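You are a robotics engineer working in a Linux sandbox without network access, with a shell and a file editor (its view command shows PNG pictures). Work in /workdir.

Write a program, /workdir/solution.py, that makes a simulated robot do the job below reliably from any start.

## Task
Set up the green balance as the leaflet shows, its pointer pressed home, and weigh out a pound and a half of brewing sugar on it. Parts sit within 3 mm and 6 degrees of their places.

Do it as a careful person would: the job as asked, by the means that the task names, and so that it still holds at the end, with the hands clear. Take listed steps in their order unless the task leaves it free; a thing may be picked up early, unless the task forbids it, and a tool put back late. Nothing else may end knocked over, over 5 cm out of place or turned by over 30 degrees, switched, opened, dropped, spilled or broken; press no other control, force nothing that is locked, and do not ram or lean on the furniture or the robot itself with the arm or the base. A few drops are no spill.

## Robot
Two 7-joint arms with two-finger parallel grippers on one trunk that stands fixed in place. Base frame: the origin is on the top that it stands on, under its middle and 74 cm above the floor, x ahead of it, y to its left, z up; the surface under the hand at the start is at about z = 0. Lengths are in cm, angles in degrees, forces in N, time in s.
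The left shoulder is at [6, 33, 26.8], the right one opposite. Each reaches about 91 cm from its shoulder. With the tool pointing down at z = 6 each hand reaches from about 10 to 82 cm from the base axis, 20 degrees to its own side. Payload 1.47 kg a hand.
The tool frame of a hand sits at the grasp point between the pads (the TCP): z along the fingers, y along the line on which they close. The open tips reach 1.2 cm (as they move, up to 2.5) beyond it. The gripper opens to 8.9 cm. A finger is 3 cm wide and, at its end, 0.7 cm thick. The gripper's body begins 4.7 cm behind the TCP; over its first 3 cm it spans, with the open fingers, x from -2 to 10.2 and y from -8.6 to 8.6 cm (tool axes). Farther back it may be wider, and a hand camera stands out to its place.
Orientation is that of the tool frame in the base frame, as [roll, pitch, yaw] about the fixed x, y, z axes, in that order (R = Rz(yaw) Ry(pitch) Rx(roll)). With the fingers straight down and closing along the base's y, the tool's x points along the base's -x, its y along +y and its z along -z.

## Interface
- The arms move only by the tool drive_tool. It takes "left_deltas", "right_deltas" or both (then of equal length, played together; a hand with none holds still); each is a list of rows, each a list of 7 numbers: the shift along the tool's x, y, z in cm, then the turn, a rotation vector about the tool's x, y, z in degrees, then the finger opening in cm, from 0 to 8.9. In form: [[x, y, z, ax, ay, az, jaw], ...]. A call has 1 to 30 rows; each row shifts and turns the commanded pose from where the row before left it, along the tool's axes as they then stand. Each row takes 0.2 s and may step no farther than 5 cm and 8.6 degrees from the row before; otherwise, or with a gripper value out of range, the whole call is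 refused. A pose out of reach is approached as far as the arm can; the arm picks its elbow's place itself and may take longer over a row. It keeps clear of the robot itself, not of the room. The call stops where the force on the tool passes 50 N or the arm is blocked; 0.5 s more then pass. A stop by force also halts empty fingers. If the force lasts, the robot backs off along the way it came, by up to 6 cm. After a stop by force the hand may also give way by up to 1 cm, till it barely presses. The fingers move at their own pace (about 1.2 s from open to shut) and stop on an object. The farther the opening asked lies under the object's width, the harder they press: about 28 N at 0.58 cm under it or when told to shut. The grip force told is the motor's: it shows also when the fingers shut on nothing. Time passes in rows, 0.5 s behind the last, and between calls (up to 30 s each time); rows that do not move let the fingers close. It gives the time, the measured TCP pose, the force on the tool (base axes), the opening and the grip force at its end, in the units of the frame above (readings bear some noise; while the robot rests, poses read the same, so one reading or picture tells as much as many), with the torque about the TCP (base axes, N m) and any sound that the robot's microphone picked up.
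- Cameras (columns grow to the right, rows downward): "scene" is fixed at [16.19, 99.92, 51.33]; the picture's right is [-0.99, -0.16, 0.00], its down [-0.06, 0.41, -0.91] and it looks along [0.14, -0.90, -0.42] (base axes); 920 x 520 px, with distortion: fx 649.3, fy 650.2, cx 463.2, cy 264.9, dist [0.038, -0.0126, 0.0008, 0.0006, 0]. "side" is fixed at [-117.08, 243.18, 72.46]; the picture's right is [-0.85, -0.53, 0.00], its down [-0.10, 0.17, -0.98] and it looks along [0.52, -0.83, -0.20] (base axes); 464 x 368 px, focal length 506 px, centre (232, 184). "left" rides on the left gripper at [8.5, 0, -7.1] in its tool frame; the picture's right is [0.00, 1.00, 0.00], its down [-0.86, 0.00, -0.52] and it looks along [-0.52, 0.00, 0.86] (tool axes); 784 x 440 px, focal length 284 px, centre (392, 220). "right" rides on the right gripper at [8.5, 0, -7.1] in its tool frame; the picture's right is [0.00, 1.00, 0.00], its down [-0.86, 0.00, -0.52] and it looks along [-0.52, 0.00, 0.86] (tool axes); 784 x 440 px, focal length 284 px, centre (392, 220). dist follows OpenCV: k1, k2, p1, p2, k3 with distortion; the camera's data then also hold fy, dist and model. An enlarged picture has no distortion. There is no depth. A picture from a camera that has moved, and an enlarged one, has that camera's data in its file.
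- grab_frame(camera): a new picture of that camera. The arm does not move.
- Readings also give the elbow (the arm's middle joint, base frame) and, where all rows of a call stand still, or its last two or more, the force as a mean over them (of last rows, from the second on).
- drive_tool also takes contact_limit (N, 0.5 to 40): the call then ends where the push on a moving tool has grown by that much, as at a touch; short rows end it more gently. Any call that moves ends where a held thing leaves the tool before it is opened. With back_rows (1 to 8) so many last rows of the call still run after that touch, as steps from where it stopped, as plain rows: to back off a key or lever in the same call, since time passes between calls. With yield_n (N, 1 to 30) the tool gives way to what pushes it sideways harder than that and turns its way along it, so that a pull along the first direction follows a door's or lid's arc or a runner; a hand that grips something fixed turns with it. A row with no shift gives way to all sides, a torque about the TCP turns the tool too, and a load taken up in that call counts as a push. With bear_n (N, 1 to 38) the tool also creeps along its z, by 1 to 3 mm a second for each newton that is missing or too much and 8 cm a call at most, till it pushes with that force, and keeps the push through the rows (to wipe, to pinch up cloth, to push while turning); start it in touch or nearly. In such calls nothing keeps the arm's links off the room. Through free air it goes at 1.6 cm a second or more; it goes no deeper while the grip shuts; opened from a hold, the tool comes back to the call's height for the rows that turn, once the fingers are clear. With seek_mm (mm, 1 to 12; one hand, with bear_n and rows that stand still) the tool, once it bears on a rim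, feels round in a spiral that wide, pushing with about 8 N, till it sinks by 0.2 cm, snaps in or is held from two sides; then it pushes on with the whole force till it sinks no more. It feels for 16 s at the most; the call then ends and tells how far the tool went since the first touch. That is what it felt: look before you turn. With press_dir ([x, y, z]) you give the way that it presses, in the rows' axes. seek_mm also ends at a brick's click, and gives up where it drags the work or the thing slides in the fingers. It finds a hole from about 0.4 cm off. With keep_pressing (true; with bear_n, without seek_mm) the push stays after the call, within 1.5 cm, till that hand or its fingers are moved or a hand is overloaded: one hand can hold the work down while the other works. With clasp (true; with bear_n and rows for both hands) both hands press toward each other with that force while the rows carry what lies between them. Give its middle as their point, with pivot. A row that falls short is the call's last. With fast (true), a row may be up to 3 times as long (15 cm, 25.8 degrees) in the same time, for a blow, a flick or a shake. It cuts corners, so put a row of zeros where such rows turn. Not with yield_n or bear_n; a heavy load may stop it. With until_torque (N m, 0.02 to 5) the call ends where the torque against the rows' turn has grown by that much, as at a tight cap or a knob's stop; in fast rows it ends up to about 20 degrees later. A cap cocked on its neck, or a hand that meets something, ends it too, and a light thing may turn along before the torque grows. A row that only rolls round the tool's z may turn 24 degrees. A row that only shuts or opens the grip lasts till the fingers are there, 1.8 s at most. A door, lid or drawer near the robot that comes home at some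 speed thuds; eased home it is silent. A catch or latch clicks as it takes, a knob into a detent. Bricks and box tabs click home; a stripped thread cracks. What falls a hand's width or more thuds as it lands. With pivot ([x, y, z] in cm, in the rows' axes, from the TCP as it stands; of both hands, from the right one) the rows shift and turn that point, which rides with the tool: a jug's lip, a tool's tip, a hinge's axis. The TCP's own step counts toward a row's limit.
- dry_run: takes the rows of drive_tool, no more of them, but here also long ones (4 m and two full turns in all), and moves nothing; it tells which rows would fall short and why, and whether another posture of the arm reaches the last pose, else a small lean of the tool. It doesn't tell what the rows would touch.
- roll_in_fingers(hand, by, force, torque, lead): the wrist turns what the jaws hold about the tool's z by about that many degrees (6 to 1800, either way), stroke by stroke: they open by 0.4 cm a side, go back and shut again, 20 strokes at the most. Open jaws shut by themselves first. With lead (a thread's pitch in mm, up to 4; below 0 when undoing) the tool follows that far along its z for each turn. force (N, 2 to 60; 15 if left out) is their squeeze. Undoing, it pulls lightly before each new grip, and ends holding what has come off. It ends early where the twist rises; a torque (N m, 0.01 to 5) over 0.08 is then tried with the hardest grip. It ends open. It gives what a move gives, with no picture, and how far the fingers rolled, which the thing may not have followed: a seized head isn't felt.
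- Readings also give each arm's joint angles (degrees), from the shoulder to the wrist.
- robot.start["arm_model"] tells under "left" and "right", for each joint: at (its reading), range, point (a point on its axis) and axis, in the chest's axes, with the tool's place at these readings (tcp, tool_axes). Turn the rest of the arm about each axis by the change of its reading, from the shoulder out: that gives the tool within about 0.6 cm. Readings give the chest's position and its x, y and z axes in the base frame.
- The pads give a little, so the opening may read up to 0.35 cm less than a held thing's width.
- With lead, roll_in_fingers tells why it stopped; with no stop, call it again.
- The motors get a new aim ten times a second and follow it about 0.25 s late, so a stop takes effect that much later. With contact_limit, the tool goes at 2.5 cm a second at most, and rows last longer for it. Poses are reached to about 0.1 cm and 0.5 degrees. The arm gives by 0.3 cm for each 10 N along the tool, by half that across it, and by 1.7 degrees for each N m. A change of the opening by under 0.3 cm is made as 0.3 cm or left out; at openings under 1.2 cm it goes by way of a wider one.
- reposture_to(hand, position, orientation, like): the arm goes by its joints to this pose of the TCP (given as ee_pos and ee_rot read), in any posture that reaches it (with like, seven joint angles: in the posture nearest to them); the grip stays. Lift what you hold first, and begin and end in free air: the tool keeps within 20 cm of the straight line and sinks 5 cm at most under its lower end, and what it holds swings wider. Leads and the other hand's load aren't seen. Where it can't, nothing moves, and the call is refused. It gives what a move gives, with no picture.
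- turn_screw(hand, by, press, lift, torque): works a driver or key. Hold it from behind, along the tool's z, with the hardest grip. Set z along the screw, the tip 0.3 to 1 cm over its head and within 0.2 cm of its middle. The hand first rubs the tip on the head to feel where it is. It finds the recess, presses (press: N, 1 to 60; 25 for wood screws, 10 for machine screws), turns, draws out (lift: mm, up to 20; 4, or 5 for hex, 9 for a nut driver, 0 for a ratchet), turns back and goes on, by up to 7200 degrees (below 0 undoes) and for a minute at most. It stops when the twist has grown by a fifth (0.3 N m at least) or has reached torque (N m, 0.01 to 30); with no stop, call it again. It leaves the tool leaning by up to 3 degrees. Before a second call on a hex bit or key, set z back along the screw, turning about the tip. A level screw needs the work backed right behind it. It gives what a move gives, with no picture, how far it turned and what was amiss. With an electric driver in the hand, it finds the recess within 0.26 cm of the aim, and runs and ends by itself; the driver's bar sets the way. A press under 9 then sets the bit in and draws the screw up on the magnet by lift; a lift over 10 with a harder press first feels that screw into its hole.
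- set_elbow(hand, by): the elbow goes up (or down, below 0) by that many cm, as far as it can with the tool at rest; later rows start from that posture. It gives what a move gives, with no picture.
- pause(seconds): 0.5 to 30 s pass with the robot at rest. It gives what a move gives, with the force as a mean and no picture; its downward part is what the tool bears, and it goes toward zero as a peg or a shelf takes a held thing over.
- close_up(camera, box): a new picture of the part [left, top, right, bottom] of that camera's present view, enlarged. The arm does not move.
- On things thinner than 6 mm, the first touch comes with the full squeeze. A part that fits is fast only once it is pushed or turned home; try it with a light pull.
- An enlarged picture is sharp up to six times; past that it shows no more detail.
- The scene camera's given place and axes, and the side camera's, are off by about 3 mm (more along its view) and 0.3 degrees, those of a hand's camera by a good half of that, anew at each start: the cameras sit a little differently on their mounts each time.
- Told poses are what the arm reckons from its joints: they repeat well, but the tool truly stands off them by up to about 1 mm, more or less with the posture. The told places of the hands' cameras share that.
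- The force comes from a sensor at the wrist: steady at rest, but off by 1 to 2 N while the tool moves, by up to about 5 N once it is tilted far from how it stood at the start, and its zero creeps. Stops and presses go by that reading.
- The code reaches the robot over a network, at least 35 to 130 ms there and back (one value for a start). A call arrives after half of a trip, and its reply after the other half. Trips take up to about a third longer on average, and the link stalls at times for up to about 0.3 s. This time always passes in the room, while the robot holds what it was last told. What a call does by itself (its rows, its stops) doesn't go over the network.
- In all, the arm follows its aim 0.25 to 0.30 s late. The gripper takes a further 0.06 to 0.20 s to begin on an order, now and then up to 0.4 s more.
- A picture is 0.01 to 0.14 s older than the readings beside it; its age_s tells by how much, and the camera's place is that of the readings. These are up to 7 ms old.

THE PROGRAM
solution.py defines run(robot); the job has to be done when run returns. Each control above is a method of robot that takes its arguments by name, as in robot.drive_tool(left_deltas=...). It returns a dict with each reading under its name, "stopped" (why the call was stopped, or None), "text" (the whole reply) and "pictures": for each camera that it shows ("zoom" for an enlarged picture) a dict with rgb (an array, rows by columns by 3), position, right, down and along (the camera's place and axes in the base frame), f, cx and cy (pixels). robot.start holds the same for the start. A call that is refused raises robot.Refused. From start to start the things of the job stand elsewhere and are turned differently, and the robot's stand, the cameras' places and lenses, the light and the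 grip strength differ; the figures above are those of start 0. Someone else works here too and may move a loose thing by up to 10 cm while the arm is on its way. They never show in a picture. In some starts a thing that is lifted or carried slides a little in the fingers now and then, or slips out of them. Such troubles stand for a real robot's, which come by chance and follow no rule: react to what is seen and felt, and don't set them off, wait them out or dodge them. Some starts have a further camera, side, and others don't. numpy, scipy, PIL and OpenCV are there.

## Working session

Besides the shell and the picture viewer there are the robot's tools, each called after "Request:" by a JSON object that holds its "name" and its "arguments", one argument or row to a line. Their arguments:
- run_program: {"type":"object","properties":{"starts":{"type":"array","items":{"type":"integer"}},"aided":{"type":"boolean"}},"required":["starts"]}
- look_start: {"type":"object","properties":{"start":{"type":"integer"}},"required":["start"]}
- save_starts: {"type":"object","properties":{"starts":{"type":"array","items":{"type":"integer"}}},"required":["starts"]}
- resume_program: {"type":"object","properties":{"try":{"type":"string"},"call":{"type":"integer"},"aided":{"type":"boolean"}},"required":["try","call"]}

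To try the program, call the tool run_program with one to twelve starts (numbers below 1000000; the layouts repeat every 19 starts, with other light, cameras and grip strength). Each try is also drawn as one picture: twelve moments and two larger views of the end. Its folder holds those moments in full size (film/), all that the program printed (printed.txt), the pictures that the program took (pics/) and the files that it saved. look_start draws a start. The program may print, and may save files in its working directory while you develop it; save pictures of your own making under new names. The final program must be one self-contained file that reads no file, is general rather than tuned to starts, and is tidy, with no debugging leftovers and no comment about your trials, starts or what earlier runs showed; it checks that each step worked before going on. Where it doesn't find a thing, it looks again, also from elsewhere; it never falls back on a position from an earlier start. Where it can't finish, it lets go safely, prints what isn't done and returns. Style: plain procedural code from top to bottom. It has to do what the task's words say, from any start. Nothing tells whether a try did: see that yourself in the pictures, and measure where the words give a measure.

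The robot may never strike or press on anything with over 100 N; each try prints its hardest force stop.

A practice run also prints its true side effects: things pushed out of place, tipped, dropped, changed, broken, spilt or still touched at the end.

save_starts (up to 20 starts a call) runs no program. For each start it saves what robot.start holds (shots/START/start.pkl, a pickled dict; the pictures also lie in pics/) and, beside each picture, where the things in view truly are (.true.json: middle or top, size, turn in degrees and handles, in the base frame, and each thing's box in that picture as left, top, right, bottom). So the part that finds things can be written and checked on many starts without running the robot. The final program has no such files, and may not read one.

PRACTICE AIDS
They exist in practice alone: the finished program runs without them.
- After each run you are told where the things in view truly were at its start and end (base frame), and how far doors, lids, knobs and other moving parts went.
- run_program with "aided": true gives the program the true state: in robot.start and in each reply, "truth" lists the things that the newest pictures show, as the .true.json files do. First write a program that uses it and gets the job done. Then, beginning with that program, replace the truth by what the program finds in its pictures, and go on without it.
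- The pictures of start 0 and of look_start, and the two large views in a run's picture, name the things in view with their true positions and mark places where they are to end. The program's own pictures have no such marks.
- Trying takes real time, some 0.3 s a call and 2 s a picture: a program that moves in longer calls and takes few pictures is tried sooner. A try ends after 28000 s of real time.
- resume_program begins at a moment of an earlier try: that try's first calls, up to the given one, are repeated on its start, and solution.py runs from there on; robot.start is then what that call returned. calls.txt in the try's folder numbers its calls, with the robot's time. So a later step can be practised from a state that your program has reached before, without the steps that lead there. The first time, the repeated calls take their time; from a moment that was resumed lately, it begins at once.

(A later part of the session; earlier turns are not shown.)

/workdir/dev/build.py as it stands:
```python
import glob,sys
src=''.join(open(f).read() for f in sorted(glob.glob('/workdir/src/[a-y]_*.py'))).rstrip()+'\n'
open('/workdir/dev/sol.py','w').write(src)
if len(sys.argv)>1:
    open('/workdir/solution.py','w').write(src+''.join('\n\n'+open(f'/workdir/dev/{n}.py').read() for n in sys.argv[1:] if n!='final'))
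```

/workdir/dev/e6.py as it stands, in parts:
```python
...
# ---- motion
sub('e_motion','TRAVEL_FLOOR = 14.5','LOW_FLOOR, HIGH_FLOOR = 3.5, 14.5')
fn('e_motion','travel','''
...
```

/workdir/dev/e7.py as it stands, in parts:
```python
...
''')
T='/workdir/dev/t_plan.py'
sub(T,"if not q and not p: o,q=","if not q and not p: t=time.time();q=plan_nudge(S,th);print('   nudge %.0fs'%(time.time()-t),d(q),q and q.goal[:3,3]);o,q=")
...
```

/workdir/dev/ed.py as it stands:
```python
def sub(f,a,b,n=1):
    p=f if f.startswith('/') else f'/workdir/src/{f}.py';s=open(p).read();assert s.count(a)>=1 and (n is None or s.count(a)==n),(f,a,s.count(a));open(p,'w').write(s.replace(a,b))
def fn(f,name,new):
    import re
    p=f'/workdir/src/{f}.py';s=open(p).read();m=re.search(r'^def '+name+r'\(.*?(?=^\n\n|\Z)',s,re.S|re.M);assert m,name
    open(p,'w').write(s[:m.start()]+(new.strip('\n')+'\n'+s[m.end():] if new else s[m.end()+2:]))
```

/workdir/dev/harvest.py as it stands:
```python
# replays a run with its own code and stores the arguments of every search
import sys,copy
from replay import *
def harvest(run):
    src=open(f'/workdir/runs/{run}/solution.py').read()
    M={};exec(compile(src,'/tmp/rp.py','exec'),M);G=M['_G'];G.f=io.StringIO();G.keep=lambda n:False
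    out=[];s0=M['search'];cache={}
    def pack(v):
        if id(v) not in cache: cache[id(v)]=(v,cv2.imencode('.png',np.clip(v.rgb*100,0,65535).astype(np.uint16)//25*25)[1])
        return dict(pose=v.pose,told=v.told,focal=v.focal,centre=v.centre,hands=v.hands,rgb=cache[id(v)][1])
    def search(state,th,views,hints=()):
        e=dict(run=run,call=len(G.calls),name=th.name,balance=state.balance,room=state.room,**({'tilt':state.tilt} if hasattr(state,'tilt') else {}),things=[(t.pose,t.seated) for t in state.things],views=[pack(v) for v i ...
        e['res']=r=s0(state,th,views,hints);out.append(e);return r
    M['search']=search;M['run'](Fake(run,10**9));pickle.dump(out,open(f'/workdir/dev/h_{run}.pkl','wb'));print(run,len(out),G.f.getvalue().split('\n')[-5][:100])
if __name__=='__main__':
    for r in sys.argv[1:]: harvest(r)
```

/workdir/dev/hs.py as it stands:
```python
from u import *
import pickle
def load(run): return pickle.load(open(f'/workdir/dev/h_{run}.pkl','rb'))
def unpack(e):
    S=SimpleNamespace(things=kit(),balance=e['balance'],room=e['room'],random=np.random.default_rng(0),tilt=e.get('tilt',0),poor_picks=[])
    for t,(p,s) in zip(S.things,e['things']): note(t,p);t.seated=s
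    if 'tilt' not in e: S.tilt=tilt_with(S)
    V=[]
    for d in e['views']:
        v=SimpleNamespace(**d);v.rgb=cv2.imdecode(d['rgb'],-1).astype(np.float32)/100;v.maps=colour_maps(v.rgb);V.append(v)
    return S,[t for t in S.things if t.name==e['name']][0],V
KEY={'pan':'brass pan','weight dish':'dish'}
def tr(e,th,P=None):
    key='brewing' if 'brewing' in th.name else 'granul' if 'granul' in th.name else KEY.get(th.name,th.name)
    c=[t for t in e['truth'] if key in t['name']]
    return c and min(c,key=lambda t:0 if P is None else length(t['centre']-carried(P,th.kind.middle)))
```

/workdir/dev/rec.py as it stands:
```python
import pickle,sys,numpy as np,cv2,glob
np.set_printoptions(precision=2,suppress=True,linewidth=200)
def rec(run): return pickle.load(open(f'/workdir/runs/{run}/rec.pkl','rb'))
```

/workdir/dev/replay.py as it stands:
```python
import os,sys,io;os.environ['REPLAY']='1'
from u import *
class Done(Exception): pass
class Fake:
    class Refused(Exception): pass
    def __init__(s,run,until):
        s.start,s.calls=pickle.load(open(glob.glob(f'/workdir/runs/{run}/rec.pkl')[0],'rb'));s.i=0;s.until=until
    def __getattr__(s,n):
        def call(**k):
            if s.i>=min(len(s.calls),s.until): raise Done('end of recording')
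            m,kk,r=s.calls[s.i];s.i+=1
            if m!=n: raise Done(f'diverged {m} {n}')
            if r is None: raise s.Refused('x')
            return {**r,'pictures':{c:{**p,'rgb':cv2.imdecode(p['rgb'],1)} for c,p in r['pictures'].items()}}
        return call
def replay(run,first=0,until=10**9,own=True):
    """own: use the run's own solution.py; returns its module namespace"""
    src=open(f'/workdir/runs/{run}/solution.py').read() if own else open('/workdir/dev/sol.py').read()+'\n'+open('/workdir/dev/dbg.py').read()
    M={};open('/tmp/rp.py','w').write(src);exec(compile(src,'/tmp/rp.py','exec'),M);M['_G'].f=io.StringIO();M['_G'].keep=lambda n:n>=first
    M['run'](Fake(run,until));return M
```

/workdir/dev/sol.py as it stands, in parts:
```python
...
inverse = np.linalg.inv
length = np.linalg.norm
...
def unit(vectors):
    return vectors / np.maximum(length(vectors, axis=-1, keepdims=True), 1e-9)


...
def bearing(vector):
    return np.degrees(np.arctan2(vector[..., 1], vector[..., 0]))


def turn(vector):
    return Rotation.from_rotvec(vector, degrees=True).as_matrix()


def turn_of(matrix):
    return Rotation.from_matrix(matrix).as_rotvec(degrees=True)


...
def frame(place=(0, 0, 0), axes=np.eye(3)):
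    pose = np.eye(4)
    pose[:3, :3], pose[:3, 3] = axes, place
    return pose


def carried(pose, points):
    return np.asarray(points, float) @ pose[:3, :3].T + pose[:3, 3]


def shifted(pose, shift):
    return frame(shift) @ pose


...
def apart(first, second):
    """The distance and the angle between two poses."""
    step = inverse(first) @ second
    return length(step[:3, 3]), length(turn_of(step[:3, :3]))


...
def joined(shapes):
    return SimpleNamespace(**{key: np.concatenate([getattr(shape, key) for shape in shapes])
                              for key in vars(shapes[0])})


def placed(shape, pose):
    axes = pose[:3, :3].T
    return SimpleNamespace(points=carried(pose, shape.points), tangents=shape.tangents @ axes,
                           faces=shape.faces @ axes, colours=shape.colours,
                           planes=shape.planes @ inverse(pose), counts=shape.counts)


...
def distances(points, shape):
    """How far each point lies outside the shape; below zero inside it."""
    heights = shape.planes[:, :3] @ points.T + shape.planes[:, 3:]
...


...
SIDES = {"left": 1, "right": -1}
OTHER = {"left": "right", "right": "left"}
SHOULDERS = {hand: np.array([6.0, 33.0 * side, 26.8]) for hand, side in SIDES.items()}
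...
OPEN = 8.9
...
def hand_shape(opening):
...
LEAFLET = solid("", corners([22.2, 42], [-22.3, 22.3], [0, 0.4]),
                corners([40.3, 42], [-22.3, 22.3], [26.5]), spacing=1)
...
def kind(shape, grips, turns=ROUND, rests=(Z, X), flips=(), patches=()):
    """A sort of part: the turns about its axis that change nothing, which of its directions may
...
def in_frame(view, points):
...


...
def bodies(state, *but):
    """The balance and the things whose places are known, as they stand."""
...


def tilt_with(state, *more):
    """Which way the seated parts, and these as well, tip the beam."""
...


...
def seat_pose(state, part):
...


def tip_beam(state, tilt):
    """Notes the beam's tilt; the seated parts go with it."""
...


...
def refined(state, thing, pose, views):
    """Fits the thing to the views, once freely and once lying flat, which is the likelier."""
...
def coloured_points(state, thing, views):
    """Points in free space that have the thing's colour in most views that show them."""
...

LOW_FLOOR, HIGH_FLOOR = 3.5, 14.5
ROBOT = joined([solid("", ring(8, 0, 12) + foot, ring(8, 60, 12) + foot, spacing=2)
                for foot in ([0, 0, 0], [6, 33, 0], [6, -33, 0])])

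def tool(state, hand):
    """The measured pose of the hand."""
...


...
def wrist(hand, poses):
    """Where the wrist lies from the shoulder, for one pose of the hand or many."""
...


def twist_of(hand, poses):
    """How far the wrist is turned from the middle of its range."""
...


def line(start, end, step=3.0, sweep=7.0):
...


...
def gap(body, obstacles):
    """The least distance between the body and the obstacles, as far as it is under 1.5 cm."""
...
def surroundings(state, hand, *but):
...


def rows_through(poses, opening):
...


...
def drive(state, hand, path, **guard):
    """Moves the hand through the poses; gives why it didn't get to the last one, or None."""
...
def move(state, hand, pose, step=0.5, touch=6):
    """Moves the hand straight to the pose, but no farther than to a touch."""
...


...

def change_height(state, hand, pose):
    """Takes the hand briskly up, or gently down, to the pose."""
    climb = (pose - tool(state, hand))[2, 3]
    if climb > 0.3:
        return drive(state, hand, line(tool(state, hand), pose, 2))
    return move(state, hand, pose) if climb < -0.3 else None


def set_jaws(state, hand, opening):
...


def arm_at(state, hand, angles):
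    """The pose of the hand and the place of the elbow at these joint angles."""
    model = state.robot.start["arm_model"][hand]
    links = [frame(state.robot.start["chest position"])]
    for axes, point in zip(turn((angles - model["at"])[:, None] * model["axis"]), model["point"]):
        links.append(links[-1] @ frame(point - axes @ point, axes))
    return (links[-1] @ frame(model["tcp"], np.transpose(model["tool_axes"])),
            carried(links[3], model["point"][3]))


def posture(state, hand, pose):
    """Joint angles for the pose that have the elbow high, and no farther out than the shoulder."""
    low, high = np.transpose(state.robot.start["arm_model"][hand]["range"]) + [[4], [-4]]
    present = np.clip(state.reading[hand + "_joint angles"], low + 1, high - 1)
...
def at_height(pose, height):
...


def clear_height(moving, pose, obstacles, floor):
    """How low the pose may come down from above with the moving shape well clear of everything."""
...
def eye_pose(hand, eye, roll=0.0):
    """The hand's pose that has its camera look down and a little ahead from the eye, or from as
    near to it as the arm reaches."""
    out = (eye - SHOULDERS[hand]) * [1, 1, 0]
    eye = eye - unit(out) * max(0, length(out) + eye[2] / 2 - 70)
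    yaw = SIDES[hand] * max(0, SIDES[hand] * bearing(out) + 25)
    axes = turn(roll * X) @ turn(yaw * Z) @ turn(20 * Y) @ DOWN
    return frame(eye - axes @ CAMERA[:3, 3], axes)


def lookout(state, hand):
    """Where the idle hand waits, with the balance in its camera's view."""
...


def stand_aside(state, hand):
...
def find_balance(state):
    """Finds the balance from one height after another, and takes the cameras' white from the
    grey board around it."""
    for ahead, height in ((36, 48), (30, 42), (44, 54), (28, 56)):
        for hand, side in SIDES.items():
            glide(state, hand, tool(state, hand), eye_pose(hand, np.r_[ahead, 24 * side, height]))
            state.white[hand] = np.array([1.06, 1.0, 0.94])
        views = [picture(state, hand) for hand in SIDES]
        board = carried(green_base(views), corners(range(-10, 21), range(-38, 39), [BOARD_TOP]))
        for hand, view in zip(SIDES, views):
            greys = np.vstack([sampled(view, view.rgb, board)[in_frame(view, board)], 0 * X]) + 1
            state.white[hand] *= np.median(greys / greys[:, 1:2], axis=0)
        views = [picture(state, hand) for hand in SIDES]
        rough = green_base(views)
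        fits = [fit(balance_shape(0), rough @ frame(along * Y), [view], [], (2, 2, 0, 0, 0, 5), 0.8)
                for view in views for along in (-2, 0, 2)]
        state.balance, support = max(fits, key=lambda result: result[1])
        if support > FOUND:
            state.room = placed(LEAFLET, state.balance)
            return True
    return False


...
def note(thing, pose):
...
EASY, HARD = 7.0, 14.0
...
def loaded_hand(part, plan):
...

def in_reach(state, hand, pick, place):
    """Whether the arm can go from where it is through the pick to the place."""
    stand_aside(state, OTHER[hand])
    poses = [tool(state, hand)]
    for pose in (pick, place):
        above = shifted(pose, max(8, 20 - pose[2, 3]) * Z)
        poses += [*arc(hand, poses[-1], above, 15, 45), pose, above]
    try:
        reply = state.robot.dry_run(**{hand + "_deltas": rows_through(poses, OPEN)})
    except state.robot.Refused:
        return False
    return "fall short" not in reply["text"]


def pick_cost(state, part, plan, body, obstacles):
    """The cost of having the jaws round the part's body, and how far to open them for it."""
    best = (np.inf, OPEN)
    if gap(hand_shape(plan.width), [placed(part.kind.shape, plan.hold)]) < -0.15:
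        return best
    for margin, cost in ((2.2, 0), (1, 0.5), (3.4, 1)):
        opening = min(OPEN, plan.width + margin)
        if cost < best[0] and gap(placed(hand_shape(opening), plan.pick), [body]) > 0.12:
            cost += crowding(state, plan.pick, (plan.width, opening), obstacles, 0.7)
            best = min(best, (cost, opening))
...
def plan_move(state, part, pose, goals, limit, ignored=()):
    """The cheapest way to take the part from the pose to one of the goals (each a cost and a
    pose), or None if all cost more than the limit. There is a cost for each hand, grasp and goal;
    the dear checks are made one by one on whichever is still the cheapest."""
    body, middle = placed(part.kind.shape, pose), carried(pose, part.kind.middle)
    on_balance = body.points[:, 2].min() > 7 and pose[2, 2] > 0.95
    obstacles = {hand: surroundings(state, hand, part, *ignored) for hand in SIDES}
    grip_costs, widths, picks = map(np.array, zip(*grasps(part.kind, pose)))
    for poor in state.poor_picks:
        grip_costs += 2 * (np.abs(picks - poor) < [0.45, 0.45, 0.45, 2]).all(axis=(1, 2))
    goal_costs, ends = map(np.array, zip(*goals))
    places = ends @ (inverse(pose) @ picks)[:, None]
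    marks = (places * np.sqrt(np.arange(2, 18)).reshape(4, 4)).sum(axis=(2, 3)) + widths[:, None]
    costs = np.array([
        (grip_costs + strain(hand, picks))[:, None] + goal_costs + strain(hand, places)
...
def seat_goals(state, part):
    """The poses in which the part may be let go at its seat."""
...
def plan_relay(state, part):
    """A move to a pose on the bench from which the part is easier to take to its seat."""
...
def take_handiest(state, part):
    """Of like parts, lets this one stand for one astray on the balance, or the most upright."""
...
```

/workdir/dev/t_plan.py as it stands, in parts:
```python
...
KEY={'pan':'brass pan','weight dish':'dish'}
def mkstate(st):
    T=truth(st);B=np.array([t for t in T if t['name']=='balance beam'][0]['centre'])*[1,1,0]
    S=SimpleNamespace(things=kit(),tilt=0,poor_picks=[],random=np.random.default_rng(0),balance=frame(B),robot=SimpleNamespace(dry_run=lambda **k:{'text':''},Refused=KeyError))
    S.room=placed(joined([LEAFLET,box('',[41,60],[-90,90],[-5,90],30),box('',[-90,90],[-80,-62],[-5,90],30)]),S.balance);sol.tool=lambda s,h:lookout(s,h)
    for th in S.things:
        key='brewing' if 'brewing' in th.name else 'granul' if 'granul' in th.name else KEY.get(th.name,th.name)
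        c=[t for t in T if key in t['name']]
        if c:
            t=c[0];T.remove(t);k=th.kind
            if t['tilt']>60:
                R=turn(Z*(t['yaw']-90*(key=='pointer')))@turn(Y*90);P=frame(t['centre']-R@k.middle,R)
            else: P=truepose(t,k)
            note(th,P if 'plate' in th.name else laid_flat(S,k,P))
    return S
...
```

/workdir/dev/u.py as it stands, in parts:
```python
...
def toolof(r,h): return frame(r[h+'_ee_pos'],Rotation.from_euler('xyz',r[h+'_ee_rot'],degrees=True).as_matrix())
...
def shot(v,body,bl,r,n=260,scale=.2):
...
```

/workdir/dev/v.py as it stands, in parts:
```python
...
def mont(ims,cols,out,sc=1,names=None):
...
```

View /workdir/start0/pics/000_side.png

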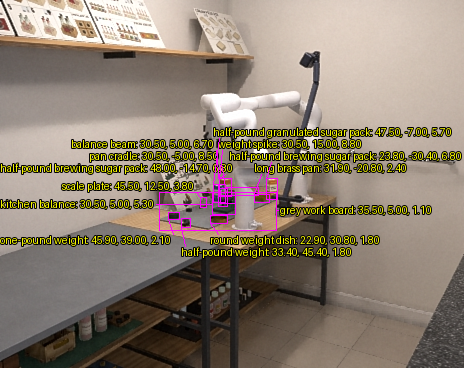

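```bash
cd /workdir; grep -h "dry:" runs/*/log.txt | sed 's/.*dry: //; s/row [0-9]*//g; s/[0-9.]* cm and [0-9.]* deg.*//' | sort | uniq -c | sort -rn | head -12; grep -c "dry:" runs/01[0-3]*/log.txt | grep -v ":0"; grep "plan pan" runs/013_start53/log.txt | cut -c1-220; cd dev; python - <<'EOF'
from rec import *
s,c=rec('013_start53')
for i in (157,158):
    print(c[i][0],c[i][2]['text'][:700]); print(list(c[i][2].keys()))
print(c[252][2]['text'][-900:])
EOF
```

```text
     11 right hand would fall short: , 13, 14 (: the arm would meet the other arm; short by 
      4 right hand would fall short: , 5, 6, 7 (: the arm would meet the other arm; short by 
      3 right hand would fall short: , 14, 15 (: the arm would meet the other arm; short by 
      2 right hand would fall short: , 5, 6, 7, 8, 9, 10, 11 (: the arm would meet the other arm; short by 
      2 left hand would fall short:  (: the arm would meet the robot's body; short by 
      1 right hand would fall short: , 8, 9, 10 (: the arm would meet the other arm; short by 
      1 right hand would fall short: , 5, 6, 7, 8 (: the arm would meet the other arm; short by 
      1 right hand would fall short: , 14 (: the arm would meet the other arm; short by 
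      1 right hand would fall short:  (: the arm would meet the other arm; short by 
      1 left hand would fall short: , 12, 13, 14 (: joint 7 at its end (1 is at the shoulder); short by 
      1 left hand would fall short: , 12, 13, 14 (: joint 6, 7 at its end (1 is at the shoulder); short by 
      1 left hand would fall short: , 12, 13 (: joint 6, 7 at its end (1 is at the shoulder); short by 
runs/011_start51/log.txt:2
runs/012_start39/log.txt:4
runs/012_start56/log.txt:7
runs/013_start53/log.txt:4
runs/013_start56/log.txt:4
[645]  plan pan 0s right cost 2.3 w 7.4 open 8.9 pick [17.94 -6.37  3.85] lean 8@-175 cam 82 place [27.34 -0.07 12.65] lean 0@29 cam -0 goal [30.84 -0.07  9.6 ] in [0. 0. 4.] up [-4. -4.  1.]
dry_run left hand would fall short: row 13 (row 13: the arm would meet the robot's body; short by 6.0 cm and 0.0 degrees; another posture of the arm reaches the last pose)
['stopped', 'text', 'left hand would fall short', 'truth', 'pictures']
dry_run left hand would fall short: row 11, 12, 13, 14 (row 11: joint 6, 7 at its end (1 is at the shoulder); short by 1.9 cm and 7.0 degrees; another posture of the arm reaches the last pose)
['stopped', 'text', 'left hand would fall short', 'truth', 'pictures']
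time: 421.9
left_ee_pos: [36.64, 12.43, 17.29]
left_ee_rot: [-154.8, 25.4, -112.6]
left_force: [0.4, 1.0, 0.0]
left_ft_torque: [-0.17, 0.0, -0.09]
left_width: 0.39
left_gripper_force: 25.9
left_joint angles: [-14.1, 54.9, 94.0, 137.9, 95.4, -94.8, -175.3]
left_elbow: [30.31, 33.69, 44.0]
left hand out of reach, approached as far as the arm can: row 1 (row 1: joint 6, 7 at its end (1 is at the shoulder); short by 0.7 cm and 0.0 degrees)
right_ee_pos: [38.03, -21.44, 27.68]
right_ee_rot: [158.7, -21.1, -179.1]
right_force: [-0.2, 0.3, -1.3]
right_ft_torque: [0.03, 0.03, -0.02]
right_width: 8.89
right_gripper_force: 0.1
right_joint angles: [14.7, -13.1, -9.7, 123.6, 20.7, 88.6, -175.4]
right_elbow: [4.7, -34.32, 56.48]
left joints allow a turn about the tool's z of: [0.0, -360.0]
chest position: [0.01, 0.01, 26.81]
chest axes: [[1.0, 0.0, 0.0], [0.0, 1.0, 0.0], [0.0, 0.0, 1.0]]
```

```bash
cd /workdir; cp -r src src_bak2; cd dev; python - <<'EOF'
from ed import *
fn('e_motion','arc','')
fn('e_motion','change_height','')
fn('e_motion','arm_at','''
def arm_at(state, hand, angles):
    """The pose of the hand at these joint angles, and the place and the axis of each joint."""
    model = state.robot.start["arm_model"][hand]
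    link, places, axes = frame(state.robot.start["chest position"]), [], []
    turns = turn((angles - model["at"])[:, None] * model["axis"])
    for rotation, point, axis in zip(turns, model["point"], model["axis"]):
        places.append(carried(link, point))
        axes.append(link[:3, :3] @ axis)
        link = link @ frame(point - rotation @ point, rotation)
    return SimpleNamespace(hand=link @ frame(model["tcp"], np.transpose(model["tool_axes"])),
                           places=np.array(places), axes=np.array(axes))
''')
fn('e_motion','posture','''
def posture(state, hand, pose, like=None):
    """Joint angles that bring the hand to the pose, or near it, with the elbow no farther out
    than the shoulder: those next to `like`, or else those that twist the arm least."""
    side, stiffness = SIDES[hand], np.full(7, 0.025)
    low, high = np.transpose(state.robot.start["arm_model"][hand]["range"]) + [[5], [-5]]
    if like is None:
        like = np.r_[-side * bearing(wrist(hand, pose)), 0, 0, 130, 0, 50,
                     side * twist_of(hand, pose)]
        stiffness *= [0.1, 0.1, 1, 0.1, 0.7, 0.1, 0.1]
    angles = like
    for _ in range(40):
        arm = arm_at(state, hand, angles)
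        shift, spin = (pose - arm.hand)[:3, 3], turn_of(pose[:3, :3] @ arm.hand[:3, :3].T)
        speeds = np.radians(np.cross(arm.axes, arm.hand[:3, 3] - arm.places)).T
        flare = max(0, side * (arm.places[3] - SHOULDERS[hand])[1] - 1)
        flaring = side * np.radians(np.cross(arm.axes, arm.places[3] - arm.places))[:3, 1]
        excess = angles - np.clip(angles, low, high)
        step = np.linalg.lstsq(
            np.vstack([2 * speeds, 0.4 * arm.axes.T, np.r_[flaring * (flare > 0), np.zeros(4)],
                       np.diag(excess != 0), np.diag(stiffness), 0.03 * np.eye(7)]),
            np.r_[2 * shift, 0.4 * spin, -flare, -excess, stiffness * (like - angles), np.zeros(7)],
            rcond=None)[0]
        angles = angles + step / max(1, length(step) / 25)
        if length(step) < 0.2:
            break
    return np.clip(angles, low, high)
''')
fn('e_motion','glide','''
def glide(state, hand, path, stride=8):
    """Takes the arm through a path of joint angles in free air, leaving out those that lie on the
    straight way between others; gives why it didn't get to the end, or None."""
    path = np.array([state.reading[hand + "_joint angles"], *path])
    while len(path) > 1:
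        for count in range(min(stride, len(path) - 1), 0, -1):
            changes = path[:count + 1] - path[0]
            along = unit(changes[-1])
            if length(changes - np.outer(changes @ along, along), axis=1).max() < 1.5:
                break
        path = path[count:]
        pose = arm_at(state, hand, path[0]).hand
        try:
            state.reading = state.robot.reposture_to(
                hand=hand, position=pose[:3, 3].tolist(), like=path[0].tolist(),
                orientation=Rotation.from_matrix(pose[:3, :3]).as_euler("xyz", True).tolist())
            stopped = state.reading["stopped"]
        except state.robot.Refused:
            stopped = move(state, hand, pose, touch=10)
        if stopped:
            return stopped
    return None
''')
fn('e_motion','travel','''
def transit(state, hand, moving, end, low):
    """Joint angles that take the moving shape from above the hand's place to above the end. They
    change evenly, but for what it takes to keep off the walls and above the things."""
    obstacles, floor = surroundings(state, hand), LOW_FLOOR if low else HIGH_FLOOR
    first, last = np.array(state.reading[hand + "_joint angles"]), posture(state, hand, end)
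    even = np.linspace(first, last, int(length((last - first) / JOINT_STEPS)) + 2)
    poses = [tool(state, hand), *(arm_at(state, hand, angles).hand for angles in even[1:-1]), end]
    for pose, _ in itertools.product(poses[1:-1], range(6)):
        if gap(placed(moving, at_height(pose, 40)), [state.room]) < 1.3:
            pose[:2, 3] += 2 * unit((state.balance - pose)[:2, 3])
    needs = [clear_height(moving, pose, obstacles, floor) for pose in poses]
    needs[0], needs[-1] = max(needs[0], poses[0][2, 3]), max(needs[-1], end[2, 3])
    path = []
    for index, (pose, angles) in enumerate(zip(poses, even)):
        top = min(max(needs[:index + 2]), max(needs[max(index - 1, 0):])) if low else max(needs)
        climb = np.linspace(needs[index], top, int(np.ceil((top - needs[index]) / 4)) + 1)
        for height in climb[1:] if index == 0 else climb[::-1] if pose is end else [top]:
            path.append(posture(state, hand, at_height(pose, height), angles))
    return needs[0], path


def travel(state, hand, end, opening=OPEN, load=None):
    """Takes the hand up, over everything and gently down to the end. A load is carried no higher
    than it must be, as long as the places of all other things are known."""
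    low = load and sum(thing.pose is None for thing in state.things) == 1
    height, path = transit(state, hand, load or hand_shape(opening), end, low)
    start = tool(state, hand)
    stopped = drive(state, hand, line(start, at_height(start, height), 2))
    if not load and opening != state.opening[hand]:
        set_jaws(state, hand, opening)
    stopped = stopped or glide(state, hand, path, 4 if load else 8)
    return stopped or (move(state, hand, end) if apart(tool(state, hand), end)[0] > 0.9 else None)
''')
sub('e_motion','LOW_FLOOR, HIGH_FLOOR = 3.5, 14.5\n','LOW_FLOOR, HIGH_FLOOR = 3.5, 14.5\nJOINT_STEPS = np.array([4, 5, 6, 6, 10, 8, 14])\n')
sub('e_motion','link, places, axes = frame(state.robot.start["chest position"]), [], []','link, places, axes = frame(state.robot.start["chest position"] + state.skew[hand]), [], []')
sub('e_motion','hand=hand, position=pose[:3, 3].tolist(), like=path[0].tolist(),','hand=hand, position=(pose[:3, 3] - state.skew[hand]).tolist(), like=path[0].tolist(),')
sub('f_look','''            glide(state, hand, tool(state, hand), eye_pose(hand, np.r_[ahead, 24 * side, height]))
''','''            angles = posture(state, hand, eye_pose(hand, np.r_[ahead, 24 * side, height]))
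            glide(state, hand, np.linspace(state.reading[hand + "_joint angles"], angles, 6), 2)
''')
fn('g_plan','in_reach','''
def in_reach(state, hand, pick, place):
    """Whether the arm reaches the pick and the place, with its wrist clear of all things, and
    gets to them without meeting the robot."""
    stand_aside(state, OTHER[hand])
    poses, angles = [tool(state, hand)], state.reading[hand + "_joint angles"]
    for pose in (pick, place):
        before, angles = angles, posture(state, hand, pose)
        arm = arm_at(state, hand, angles)
        distance, angle = apart(arm.hand, pose)
        room = distances(arm.places[5:], joined(bodies(state) + [state.room])).min()
        if distance > 0.5 or angle > 4 or min(room, arm.places[5:, 2].min()) < 5.5:
            return False
        for between in np.linspace(before, angles, 7)[1:]:
            passing = arm_at(state, hand, between).hand
            poses.append(at_height(passing, max(passing[2, 3] + 6, 20)))
        poses += [pose, poses[-1]]
    try:
        reply = state.robot.dry_run(**{hand + "_deltas": rows_through(poses, OPEN)})
    except state.robot.Refused:
        return False
    return "would meet" not in reply["text"]
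''')
EOF
cat > t_ik2.py <<'EOF'
from u import *
from rec import rec
R=[];t0=time.time()
for run in sys.argv[1:]:
    s,c=rec(run)
    S=SimpleNamespace(robot=SimpleNamespace(start=s),skew={h:np.zeros(3) for h in SIDES})
    for i,(n,k,r) in enumerate(c[:-1]):
        if r and n in('drive_tool','reposture_to') and (n=='drive_tool' or c[i+1][0]!=n):
            h=k.get('hand') or ('left' if 'left_deltas' in k else 'right');P=toolof(r,h)
            t=time.time();q=posture(S,h,P);t=time.time()-t;a=arm_at(S,h,q);d=apart(a.hand,P);R.append([*d,t,SIDES[h]*a.places[3,1]])
            if d[0]>.3 or d[1]>2.5: print(run,i+1,h,P[:3,3],np.round(d,1),q.round(),np.round(r[h+'_joint angles']))
    del c
print(len(R),np.percentile(R,[50,90,99,100],axis=0).round(3).tolist())
EOF
python t_ik2.py 013_start53 013_start54 013_start76 012_start50 012_start39 | tail -50
```

```text
013_start53 596 left [27.41 38.46  3.92] [0.6 1.7] [-13. -24.  -2. 176.  -2.  30.  -8.] [-18. -26.   7. 179.   6.  28. -12.]
013_start53 597 left [27.29 38.4   4.39] [0.7 1.9] [-20. -26.   7. 176.   7.  31. -14.] [-18. -28.   6. 179.   6.  29. -14.]
013_start53 633 left [36.32 44.57 26.52] [0.1 2.6] [ -32.   -5.   -3.  118.   18.   98. -170.] [ -32.   -4.   -4.  117.   19.   99. -173.]
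013_start53 634 right [ 38.05 -21.45  30.38] [0.1 3.1] [  17.  -14.  -11.  120.   19.   92. -170.] [  15.  -14.  -10.  120.   20.   93. -174.]
013_start53 659 right [14.18 -9.64  4.59] [0.4 2.2] [ 28. -31.  61. 171.  39.  32. -31.] [ 47. -26.  39. 175.  20.  26. -16.]
013_start53 688 right [ 38.09 -21.32  30.41] [0.1 3.1] [  17.  -14.  -11.  120.   20.   92. -170.] [  29.  -15.  -22.  120.   18.   91. -171.]
013_start53 689 right [ 38.04 -21.37  27.83] [0.1 3.7] [  19.  -13.  -13.  123.   19.   88. -170.] [  28.  -14.  -22.  124.   18.   88. -173.]
013_start53 824 right [ 38.03 -21.32  30.43] [0.1 2.8] [  17.  -14.  -11.  119.   19.   92. -170.] [  28.  -15.  -22.  120.   18.   92. -171.]
013_start53 997 right [ 38.06 -21.31  30.5 ] [0.1 2.8] [  17.  -14.  -11.  120.   20.   92. -170.] [  28.  -15.  -22.  120.   18.   91. -171.]
013_start53 998 right [ 38.07 -21.29  27.84] [0.2 4. ] [  20.  -13.  -13.  123.   19.   88. -170.] [  28.  -14.  -22.  124.   19.   88. -173.]
013_start54 10 left [37.65 33.31 27.04] [0.1 3.1] [   2.  -12.  -17.  124.   18.   93. -170.] [ -10.  -11.   -7.  123.   20.   95. -175.]
013_start54 44 right [ 37.5  -33.12  27.02] [0.1 3.3] [   2.  -13.  -17.  124.   18.   93. -170.] [  -7.  -12.   -9.  124.   20.   94. -175.]
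013_start54 241 right [ 37.45 -33.09  27.2 ] [0.1 2.9] [   2.  -13.  -16.  124.   18.   93. -170.] [  13.  -14.  -27.  124.   17.   93. -171.]
013_start76 44 right [ 37.8  -27.1   27.58] [0.2 3.9] [  11.  -14.  -14.  124.   18.   91. -170.] [   2.  -13.   -8.  124.   21.   92. -176.]
013_start76 132 right [ 37.81 -27.09  30.45] [0.1 2.8] [   9.  -15.  -13.  120.   19.   95. -170.] [   2.  -14.   -8.  120.   21.   96. -174.]
013_start76 221 right [29.82  2.71 27.51] [0.4 0.9] [  22.  -38.   29.  157.   99.   33. -101.] [  30.  -36.   23.  157.  100.   29. -103.]
013_start76 222 right [29.83  2.73 27.55] [0.4 0.9] [  22.  -38.   29.  157.   99.   33. -101.] [  30.  -36.   23.  157.   99.   29. -102.]
013_start76 227 right [ 37.74 -27.14  27.5 ] [0.2 3.9] [  11.  -14.  -14.  124.   18.   91. -170.] [  23.  -15.  -26.  125.   17.   90. -172.]
013_start76 323 right [ 37.7  -27.13  30.47] [0.1 2.8] [   9.  -15.  -13.  120.   19.   96. -170.] [  23.  -16.  -26.  121.   17.   95. -170.]
013_start76 381 right [ 37.61 -27.12  30.41] [0.1 2.8] [   8.  -15.  -12.  121.   19.   95. -170.] [  16.  -16.  -20.  121.   18.   95. -172.]
013_start76 382 right [ 37.7  -27.17  27.56] [0.1 3.7] [  10.  -14.  -14.  124.   18.   91. -170.] [  16.  -14.  -20.  124.   18.   91. -173.]
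013_start76 466 left [33.52 46.22  3.39] [0.4 2.6] [ -32.    0.   -2.  153.   27.   41. -117.] [ -32.    3.   -3.  151.   27.   44. -118.]
013_start76 467 left [33.52 46.22  3.39] [0.4 2.7] [ -34.    0.   -1.  153.   27.   41. -117.] [ -32.    3.   -3.  151.   27.   44. -118.]
013_start76 468 left [33.52 46.22  3.39] [0.4 2.7] [ -34.    0.   -1.  153.   27.   41. -117.] [ -32.    3.   -3.  151.   27.   44. -118.]
013_start76 545 right [ 37.68 -27.1   30.45] [0.1 2.6] [   8.  -14.  -12.  120.   19.   96. -170.] [  16.  -15.  -20.  120.   18.   95. -172.]
012_start50 22 left [35.21 50.06 38.37] [0.3 3. ] [ -83.   -4.   37.   96.   21.  118. -167.] [ -36.    0.   -9.   93.   19.  120. -166.]
012_start50 23 left [35.32 49.86 26.56] [0.3 3.2] [ -67.   -3.   24.  115.   18.   99. -170.] [ -35.    0.   -8.  112.   18.  102. -171.]
012_start50 291 left [35.79 49.91 30.47] [0.3 2.8] [ -76.   -3.   32.  109.   19.  105. -170.] [ -37.    0.   -6.  106.   18.  108. -169.]
012_start50 292 left [35.59 50.09 26.45] [0.3 3.6] [ -69.   -3.   25.  115.   18.   99. -170.] [ -37.    1.   -7.  112.   18.  102. -171.]
012_start50 341 left [35.56 50.03 30.46] [0.2 2.7] [ -76.   -4.   32.  109.   19.  106. -170.] [ -37.   -0.   -7.  106.   18.  108. -169.]
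012_start50 435 left [36.18 64.1  30.49] [0.2 3. ] [  17.   15.  -75.   96.   17.   98. -170.] [   5.   14.  -62.   94.   16.  100. -170.]
012_start50 486 left [35.7  49.91 30.43] [0.2 2.8] [ -75.   -3.   31.  109.   19.  105. -170.] [ -34.   -0.  -10.  106.   18.  107. -169.]
012_start50 487 left [35.67 49.99 26.44] [0.3 3.5] [ -69.   -3.   26.  115.   18.   99. -170.] [ -33.    1.  -10.  112.   18.  101. -171.]
012_start50 638 right [ 42.14 -34.76   4.11] [0.1 2.5] [   9.   18.   20.  157. -103.   73.  170.] [  19.   18.   11.  158. -104.   72.  174.]
012_start50 640 right [ 42.09 -34.71   2.75] [0.1 2.6] [ -15.   27.   42.  157. -109.   85.  170.] [   2.   24.   27.  157. -108.   79.  176.]
012_start50 641 right [ 42.09 -34.71   2.75] [0.1 2.6] [ -15.   27.   42.  157. -109.   85.  170.] [   2.   24.   27.  157. -108.   79.  176.]
012_start50 745 right [ 42.11 -34.66   4.73] [0.1 2.5] [  15.   16.   15.  158. -102.   72.  170.] [  20.   17.   11.  158. -103.   73.  174.]
012_start50 746 right [ 42.08 -34.68   3.94] [0.1 2.6] [   3.   20.   26.  157. -104.   76.  170.] [  20.   19.   11.  158. -104.   73.  175.]
012_start50 823 right [ 38.09 -15.79  27.97] [0.1 2.7] [  29.  -11.  -14.  121.   20.   86. -170.] [  29.  -12.  -15.  122.   21.   85. -173.]
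012_start50 824 left [35.6  50.01 30.44] [0.2 2.7] [ -75.   -3.   31.  109.   19.  105. -170.] [ -33.   -0.  -10.  106.   18.  107. -169.]
012_start50 839 left [35.74 49.91 30.44] [0.3 2.8] [ -76.   -3.   32.  109.   19.  105. -170.] [ -13.   -0.  -30.  106.   18.  107. -169.]
012_start39 45 right [ 37.84 -27.31  27.43] [0.1 3.3] [   9.  -14.  -14.  125.   19.   91. -170.] [   1.  -13.   -7.  124.   21.   92. -175.]
012_start39 200 left [36.95 39.   26.79] [0.1 3. ] [  -8.  -10.  -17.  122.   17.   96. -170.] [ -10.   -9.  -16.  121.   18.   97. -174.]
012_start39 312 right [ 37.78 -27.36  27.51] [0.1 3.6] [  10.  -14.  -14.  124.   19.   91. -170.] [  -1.  -13.   -6.  124.   21.   92. -176.]
012_start39 396 left [36.99 38.91 26.83] [0.1 2.6] [  -9.  -10.  -16.  121.   17.   96. -170.] [ -11.   -9.  -14.  121.   18.   97. -173.]
012_start39 397 right [ 37.72 -27.44  30.39] [0.1 2.6] [   8.  -15.  -13.  120.   19.   96. -170.] [   4.  -14.  -10.  120.   20.   96. -174.]
012_start39 446 right [ 37.8  -27.15  27.4 ] [0.1 3.1] [   9.  -14.  -13.  125.   19.   91. -170.] [  16.  -14.  -20.  125.   19.   90. -172.]
012_start39 572 left [36.96 39.03 26.86] [0.1 3.1] [  -7.  -10.  -17.  122.   17.   96. -170.] [ -11.   -9.  -15.  121.   18.   97. -174.]
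012_start39 746 right [ 37.83 -27.35  27.46] [0.1 3.4] [  10.  -14.  -14.  124.   19.   91. -170.] [  16.  -14.  -20.  124.   19.   91. -173.]
1657 [[0.003, 0.03, 0.002, 33.499], [0.064, 0.644, 0.003, 34.246], [0.292, 3.184, 0.007, 35.007], [0.659, 3.986, 0.012, 36.271]]
```

```bash
cd /workdir/dev; python - <<'EOF'
from ed import *
sub('e_motion','SIDES[hand] * bearing(out) + 25)','SIDES[hand] * bearing(out) + 32)')
from rec import *
s,c=rec('013_start54');pickle.dump(s,open('start.pkl','wb'))
p='/workdir/dev/t_plan.py'
sub(p,"robot=SimpleNamespace(dry_run=lambda **k:{'text':''},Refused=KeyError))","robot=Kin(),skew={h:np.zeros(3) for h in SIDES},opening={h:OPEN for h in SIDES});S.reading=S.robot.r")
sub(p,";sol.tool=lambda s,h:lookout(s,h)","")
sub(p,"def mkstate","""class Kin:
    Refused=KeyError
    def __init__(s):
        s.start=pickle.load(open('/workdir/dev/start.pkl','rb'));s.r=dict(s.start,stopped=None);s.S=SimpleNamespace(robot=s,skew={h:np.zeros(3) for h in SIDES});s.trace=[];s.n=0
    def dry_run(s,**k): return {'text':''}
    def put(s,h,q,P):
        s.r[h+'_joint angles']=list(q);s.r[h+'_ee_pos']=list(P[:3,3]);s.r[h+'_ee_rot']=list(Rotation.from_matrix(P[:3,:3]).as_euler('xyz',True));s.trace.append((h,q,P))
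    def reposture_to(s,hand,like,**k):
        s.n+=1
        for q in np.linspace(s.r[hand+'_joint angles'],like,7)[1:]: s.put(hand,q,arm_at(s.S,hand,q).hand)
        return s.r
    def drive_tool(s,**k):
        s.n+=1;h='left' if 'left_deltas' in k else 'right';P=toolof(s.r,h)
        for row in k[h+'_deltas']:
            P=P@frame(row[:3],turn(row[3:6]));s.put(h,posture(s.S,h,P,np.array(s.r[h+'_joint angles'])),P)
        return s.r
def mkstate""")
EOF
cat > t_trav.py <<'EOF'
from t_plan import *
def go(S,h,end,tag,opening=OPEN,load=None):
    R=S.robot;R.trace=[];R.n=0;t=time.time();st=travel(S,h,end,opening,load);t=time.time()-t
    mv=load or hand_shape(opening);ob=surroundings(S,h)
    g=min([gap(placed(mv,P),ob) for _,q,P in R.trace],default=9);lo=[carried(P,mv.points)[:,2].min() for _,q,P in R.trace] or [0]
    A=[arm_at(S,h,q).places for _,q,P in R.trace];el=max([SIDES[h]*a[3,1] for a in A],default=0);wr=min([distances(a[5:],joined(bodies(S)+[S.room])).min() for a in A],default=9)
    N.append(R.n);T.append(t)
    if g<.8 or el>36 or wr<6 or R.n>11 or st: print(' ',tag,h,'calls',R.n,'gap %.1f low %.1f..%.1f elbow %.1f wrist %.1f %.1fs'%(g,min(lo),max(lo),el,wr,t),st or '')
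for st in map(int,sys.argv[1:]):
    S=mkstate(st);print('==',st);N=[];T=[]
    for th in S.things:
        if not th.seat: continue
        take_handiest(S,th)
        for _ in range(2 if th.pose is not None else 0):
            p=plan_move(S,th,th.pose,seat_goals(S,th),HARD);relay=not p or p.cost>EASY
            if relay: p=plan_relay(S,th) or p
            if not p: print('  no plan',th.name);break
            go(S,p.hand,shifted(p.pick,p.way_in+2*Z),th.name[:9]+' to',p.opening)
            move(S,p.hand,p.pick);move(S,p.hand,shifted(p.pick,p.way_up));th.pose=None
            d=2.6*Z if relay else th.seat.approach+(th.seat.mouth-th.seat.place[2]+2)*Z
            go(S,p.hand,shifted(p.goal@inverse(p.hold),d),th.name[:9]+' carry',load=loaded_hand(th,p))
            note(th,p.goal);move(S,p.hand,shifted(p.goal@inverse(p.hold),6*Z));go(S,p.hand,lookout(S,p.hand),th.name[:9]+' away')
            if not relay: break
        th.seated=True;note(th,seat_pose(S,th));tip_beam(S,tilt_with(S))
    print('calls',np.mean(N),'time',np.mean(T))
EOF
timeout 570 python t_trav.py 0 3 15 16 12 18 2>&1 | tail -60
```

```text
== 0
  no plan pointer
  half-poun carry left calls 17 gap 1.5 low 3.5..16.0 elbow 34.0 wrist 13.1 0.3s 
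calls 6.074074074074074 time 0.10771425565083821
== 3
  pointer carry left calls 12 gap 0.9 low 6.4..29.6 elbow 23.8 wrist 10.7 0.2s 
calls 5.592592592592593 time 0.11245618926154242
== 15
  pointer carry left calls 8 gap 0.7 low 5.1..16.3 elbow 25.9 wrist 7.5 0.2s 
  pan carry right calls 16 gap -0.5 low 5.6..30.3 elbow 35.7 wrist 13.5 0.2s 
  half-poun carry left calls 13 gap 1.5 low 4.7..16.2 elbow 34.0 wrist 10.2 0.2s 
calls 6.851851851851852 time 0.13321848268862124
== 16
  no plan pointer
calls 5.041666666666667 time 0.09850206971168518
== 12
  pointer away left calls 11 gap 1.5 low 9.3..25.1 elbow 36.8 wrist 9.7 0.2s 
  pointer to left calls 15 gap 1.5 low 6.2..23.6 elbow 35.9 wrist 15.1 0.3s 
  pointer carry left calls 13 gap 1.2 low 4.1..29.8 elbow 34.1 wrist 11.4 0.2s 
  pointer away left calls 12 gap 1.3 low 17.8..38.4 elbow 34.6 wrist 16.3 0.2s 
  pan to right calls 7 gap 1.5 low 8.7..26.6 elbow 36.7 wrist 12.5 0.2s 
calls 7.363636363636363 time 0.1414782495209665
== 18
  third pac to right calls 15 gap 1.5 low 7.0..25.0 elbow 37.8 wrist 11.7 0.3s 
  third pac carry right calls 20 gap 1.2 low 3.7..14.6 elbow 34.6 wrist 7.3 0.4s 
calls 6.333333333333333 time 0.12698525852627224
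```

```bash
cd /workdir/dev; python - <<'EOF'
from ed import *
sub('e_motion','changes = path[:count + 1] - path[0]','changes = (path[:count + 1] - path[0]) / JOINT_STEPS')
sub('e_motion','along), axis=1).max() < 1.5:','along), axis=1).max() < 0.35:')
sub('e_motion','''    obstacles, floor = surroundings(state, hand), LOW_FLOOR if low else HIGH_FLOOR
''','')
sub('e_motion','at_height(pose, 40)), [state.room]) < 1.3','at_height(pose, 25)), fixtures(state, hand)) < 1.3')
sub('e_motion','clear_height(moving, pose, obstacles, floor) for pose in poses]','clear_height(state, moving, pose, LOW_FLOOR if low else HIGH_FLOOR) for pose in poses]')
fn('e_motion','surroundings','''
def fixtures(state, hand):
    """What the hand has to keep off besides the things: the room, the robot and its idle hand."""
    return [state.room, ROBOT, placed(hand_shape(OPEN), lookout(state, OTHER[hand]))]
''')
fn('e_motion','clear_height','''
def clear_height(state, moving, pose, floor):
    """How low the pose may come down from above with the moving shape well clear of the things."""
    obstacles = bodies(state) + [placed(LEAFLET, state.balance)]
    lowest = floor + pose[2, 3] - carried(pose, moving.points)[:, 2].min()
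    for height in lowest + np.arange(24, -1, -1.5):
        if gap(placed(moving, at_height(pose, height)), obstacles) < 1.4:
            return height + 1.5
    return lowest
''')
sub('g_plan','surroundings(state, hand, part, *ignored)','bodies(state, part, *ignored) + fixtures(state, hand)')
EOF
timeout 570 python t_trav.py 0 3 15 12 18 1 2 4 5 6 7 2>&1 | tail -60
```

```text
== 0
Traceback (most recent call last):
  File "/workdir/dev/t_trav.py", line 18, in <module>
    go(S,p.hand,shifted(p.pick,p.way_in+2*Z),th.name[:9]+' to',p.opening)
    ~~^^^^^^^^^^^^^^^^^^^^^^^^^^^^^^^^^^^^^^^^^^^^^^^^^^^^^^^^^^^^^^^^^^^
  File "/workdir/dev/t_trav.py", line 4, in go
    mv=load or hand_shape(opening);ob=surroundings(S,h)
                                      ^^^^^^^^^^^^
NameError: name 'surroundings' is not defined
```

```bash
cd /workdir/dev; python harvest.py 013_start56 2>&1 | tail -1; python - <<'EOF'
from hs import *
E=[e for e in load('013_start56') if 'one-pound' in e['name']]
e=E[1];S,th,V=unpack(e);t=tr(E[2],th);print(t['centre'],S.balance[:3,3],len(V))
P=frame(np.array(t['centre'])*[1,1,0]+S.balance[:3,3]-[30.5,5,-.9])
print([(r.score,r.flat) for r in refined(S,th,P,V)], len(coloured_points(S,th,V)))
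print([(x.name[:8],x.last_seen) for x in S.things])
mont([shot(v,placed(th.kind.shape,P),bodies(S,th),9) for v in V if in_frame(v,P[:3,3])],4,'m1.png')
EOF
```

```text
013_start56 33 [611]  plan one-pound we 2s None
[28.8, 23.6, 2.1] [30.53  5.24  0.  ] 12
[(np.float64(0.5700862703920133), False), (np.float64(0.7444079501348725), True)] 9971
[('scale pl', array([45.57, 12.7 ,  3.81])), ('pointer', array([40.3 , -0.81,  1.63])), ('weight d', array([37.68, 42.06,  1.75])), ('pan', array([ 26.12, -17.12,   2.4 ])), ('one-poun', None), ('half-pou', array([26.11, 39.41,  1.9 ])), ('first pa', array([ 47.49, -16.24,   6.8 ])), ('second p', array([ 40.92, -32.62,   6.8 ])), ('third pa', array([ 28.47, -39.93,   5.9 ])), ('quarter-', array([47.05, 24.25,  1.75])), ('pack of ', array([47.51, -6.76,  5.7 ]))]
```

View /workdir/dev/pics/m1.png

```text
The path /workdir/dev/pics/m1.png does not exist. Please provide a valid path.
```

```bash
cd /workdir/dev; sed -i 's/surroundings(S,h)/bodies(S)+fixtures(S,h)/' t_trav.py; timeout 570 python t_trav.py 0 3 15 12 18 1 2 4 5 6 7 2>&1 | tail -60; cat v.py
```

```text
== 0
  no plan pointer
  half-poun carry left calls 15 gap 1.3 low 3.5..16.0 elbow 34.0 wrist 13.6 0.4s 
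calls 5.703703703703703 time 0.14114305708143446
== 3
calls 5.296296296296297 time 0.14419817041467736
== 15
  pointer carry left calls 8 gap 0.7 low 5.0..17.1 elbow 26.1 wrist 8.4 0.2s 
  pan carry right calls 15 gap -0.1 low 5.7..16.0 elbow 34.5 wrist 13.6 0.2s 
calls 6.37037037037037 time 0.18704394940976743
== 12
  pointer away left calls 10 gap 1.5 low 9.3..25.1 elbow 36.8 wrist 9.7 0.4s 
  pointer to left calls 12 gap 1.5 low 6.2..23.7 elbow 35.8 wrist 15.1 0.6s 
  pan to right calls 7 gap 1.5 low 8.7..26.6 elbow 36.7 wrist 12.5 0.3s 
calls 6.575757575757576 time 0.2413380073778557
== 18
  third pac to right calls 13 gap 1.5 low 7.0..25.0 elbow 37.8 wrist 11.7 0.5s 
calls 5.592592592592593 time 0.24871444702148438
== 1
  pointer carry right calls 13 gap 1.5 low 3.5..15.6 elbow 34.1 wrist 9.2 0.4s 
  pointer to right calls 8 gap 0.7 low 7.1..24.6 elbow 34.2 wrist 7.5 0.4s 
  pointer carry right calls 9 gap 0.7 low 6.4..17.0 elbow 33.3 wrist 7.5 0.3s 
calls 5.633333333333334 time 0.2472452720006307
== 2
  pointer carry left calls 5 gap 0.6 low 3.5..11.0 elbow 34.0 wrist 8.0 0.2s 
  pointer carry left calls 15 gap 0.7 low 3.9..20.1 elbow 34.1 wrist 9.5 0.6s 
  pointer away left calls 5 gap 0.6 low 16.3..24.9 elbow 33.7 wrist 16.3 0.3s 
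calls 6.333333333333333 time 0.2816152572631836
== 4
  pointer carry left calls 16 gap -0.4 low 6.4..17.3 elbow 35.0 wrist 9.1 0.5s 
  pointer away left calls 9 gap 0.1 low 15.4..25.2 elbow 34.4 wrist 13.9 0.4s 
calls 5.518518518518518 time 0.23858951639246057
== 5
calls 5.5 time 0.2557202974955241
== 6
  pointer carry right calls 10 gap 0.3 low 4.9..17.0 elbow 31.7 wrist 9.3 0.4s 
  pointer away right calls 7 gap 0.3 low 11.7..24.5 elbow 33.4 wrist 12.3 0.4s 
calls 5.366666666666666 time 0.24182016054789227
== 7
  pointer carry left calls 9 gap -0.4 low 6.8..17.4 elbow 35.0 wrist 12.3 0.4s 
  pointer away left calls 11 gap 0.1 low 14.5..24.8 elbow 34.3 wrist 14.0 0.4s 
calls 5.518518518518518 time 0.22965181315386737
import pickle,cv2,numpy as np,glob
def load(run):
    return {e['name']:e for e in pickle.load(open(glob.glob(f'/workdir/runs/{run}*/log.pkl')[0],'rb'))}
def mont(ims,cols,out,sc=1,names=None):
    ims=[cv2.resize(np.ascontiguousarray(i),None,fx=sc,fy=sc,interpolation=cv2.INTER_AREA if sc<1 else cv2.INTER_CUBIC) for i in ims]
    ims=[np.dstack([i]*3) if i.ndim==2 else i for i in ims]
    H=max(i.shape[0] for i in ims);W=max(i.shape[1] for i in ims)
    M=np.zeros((-(-len(ims)//cols)*H,cols*W,3),np.uint8)
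    for k,i in enumerate(ims):
        if names: cv2.putText(i,str(names[k]),(3,12),0,.45,(255,255,0),1)
        M[k//cols*H:k//cols*H+i.shape[0],k%cols*W:k%cols*W+i.shape[1]]=i
    cv2.imwrite('/workdir/pics/'+out,M[...,::-1])
def gam(i,g=.7): return (255*(i/255.)**g).astype(np.uint8)
```

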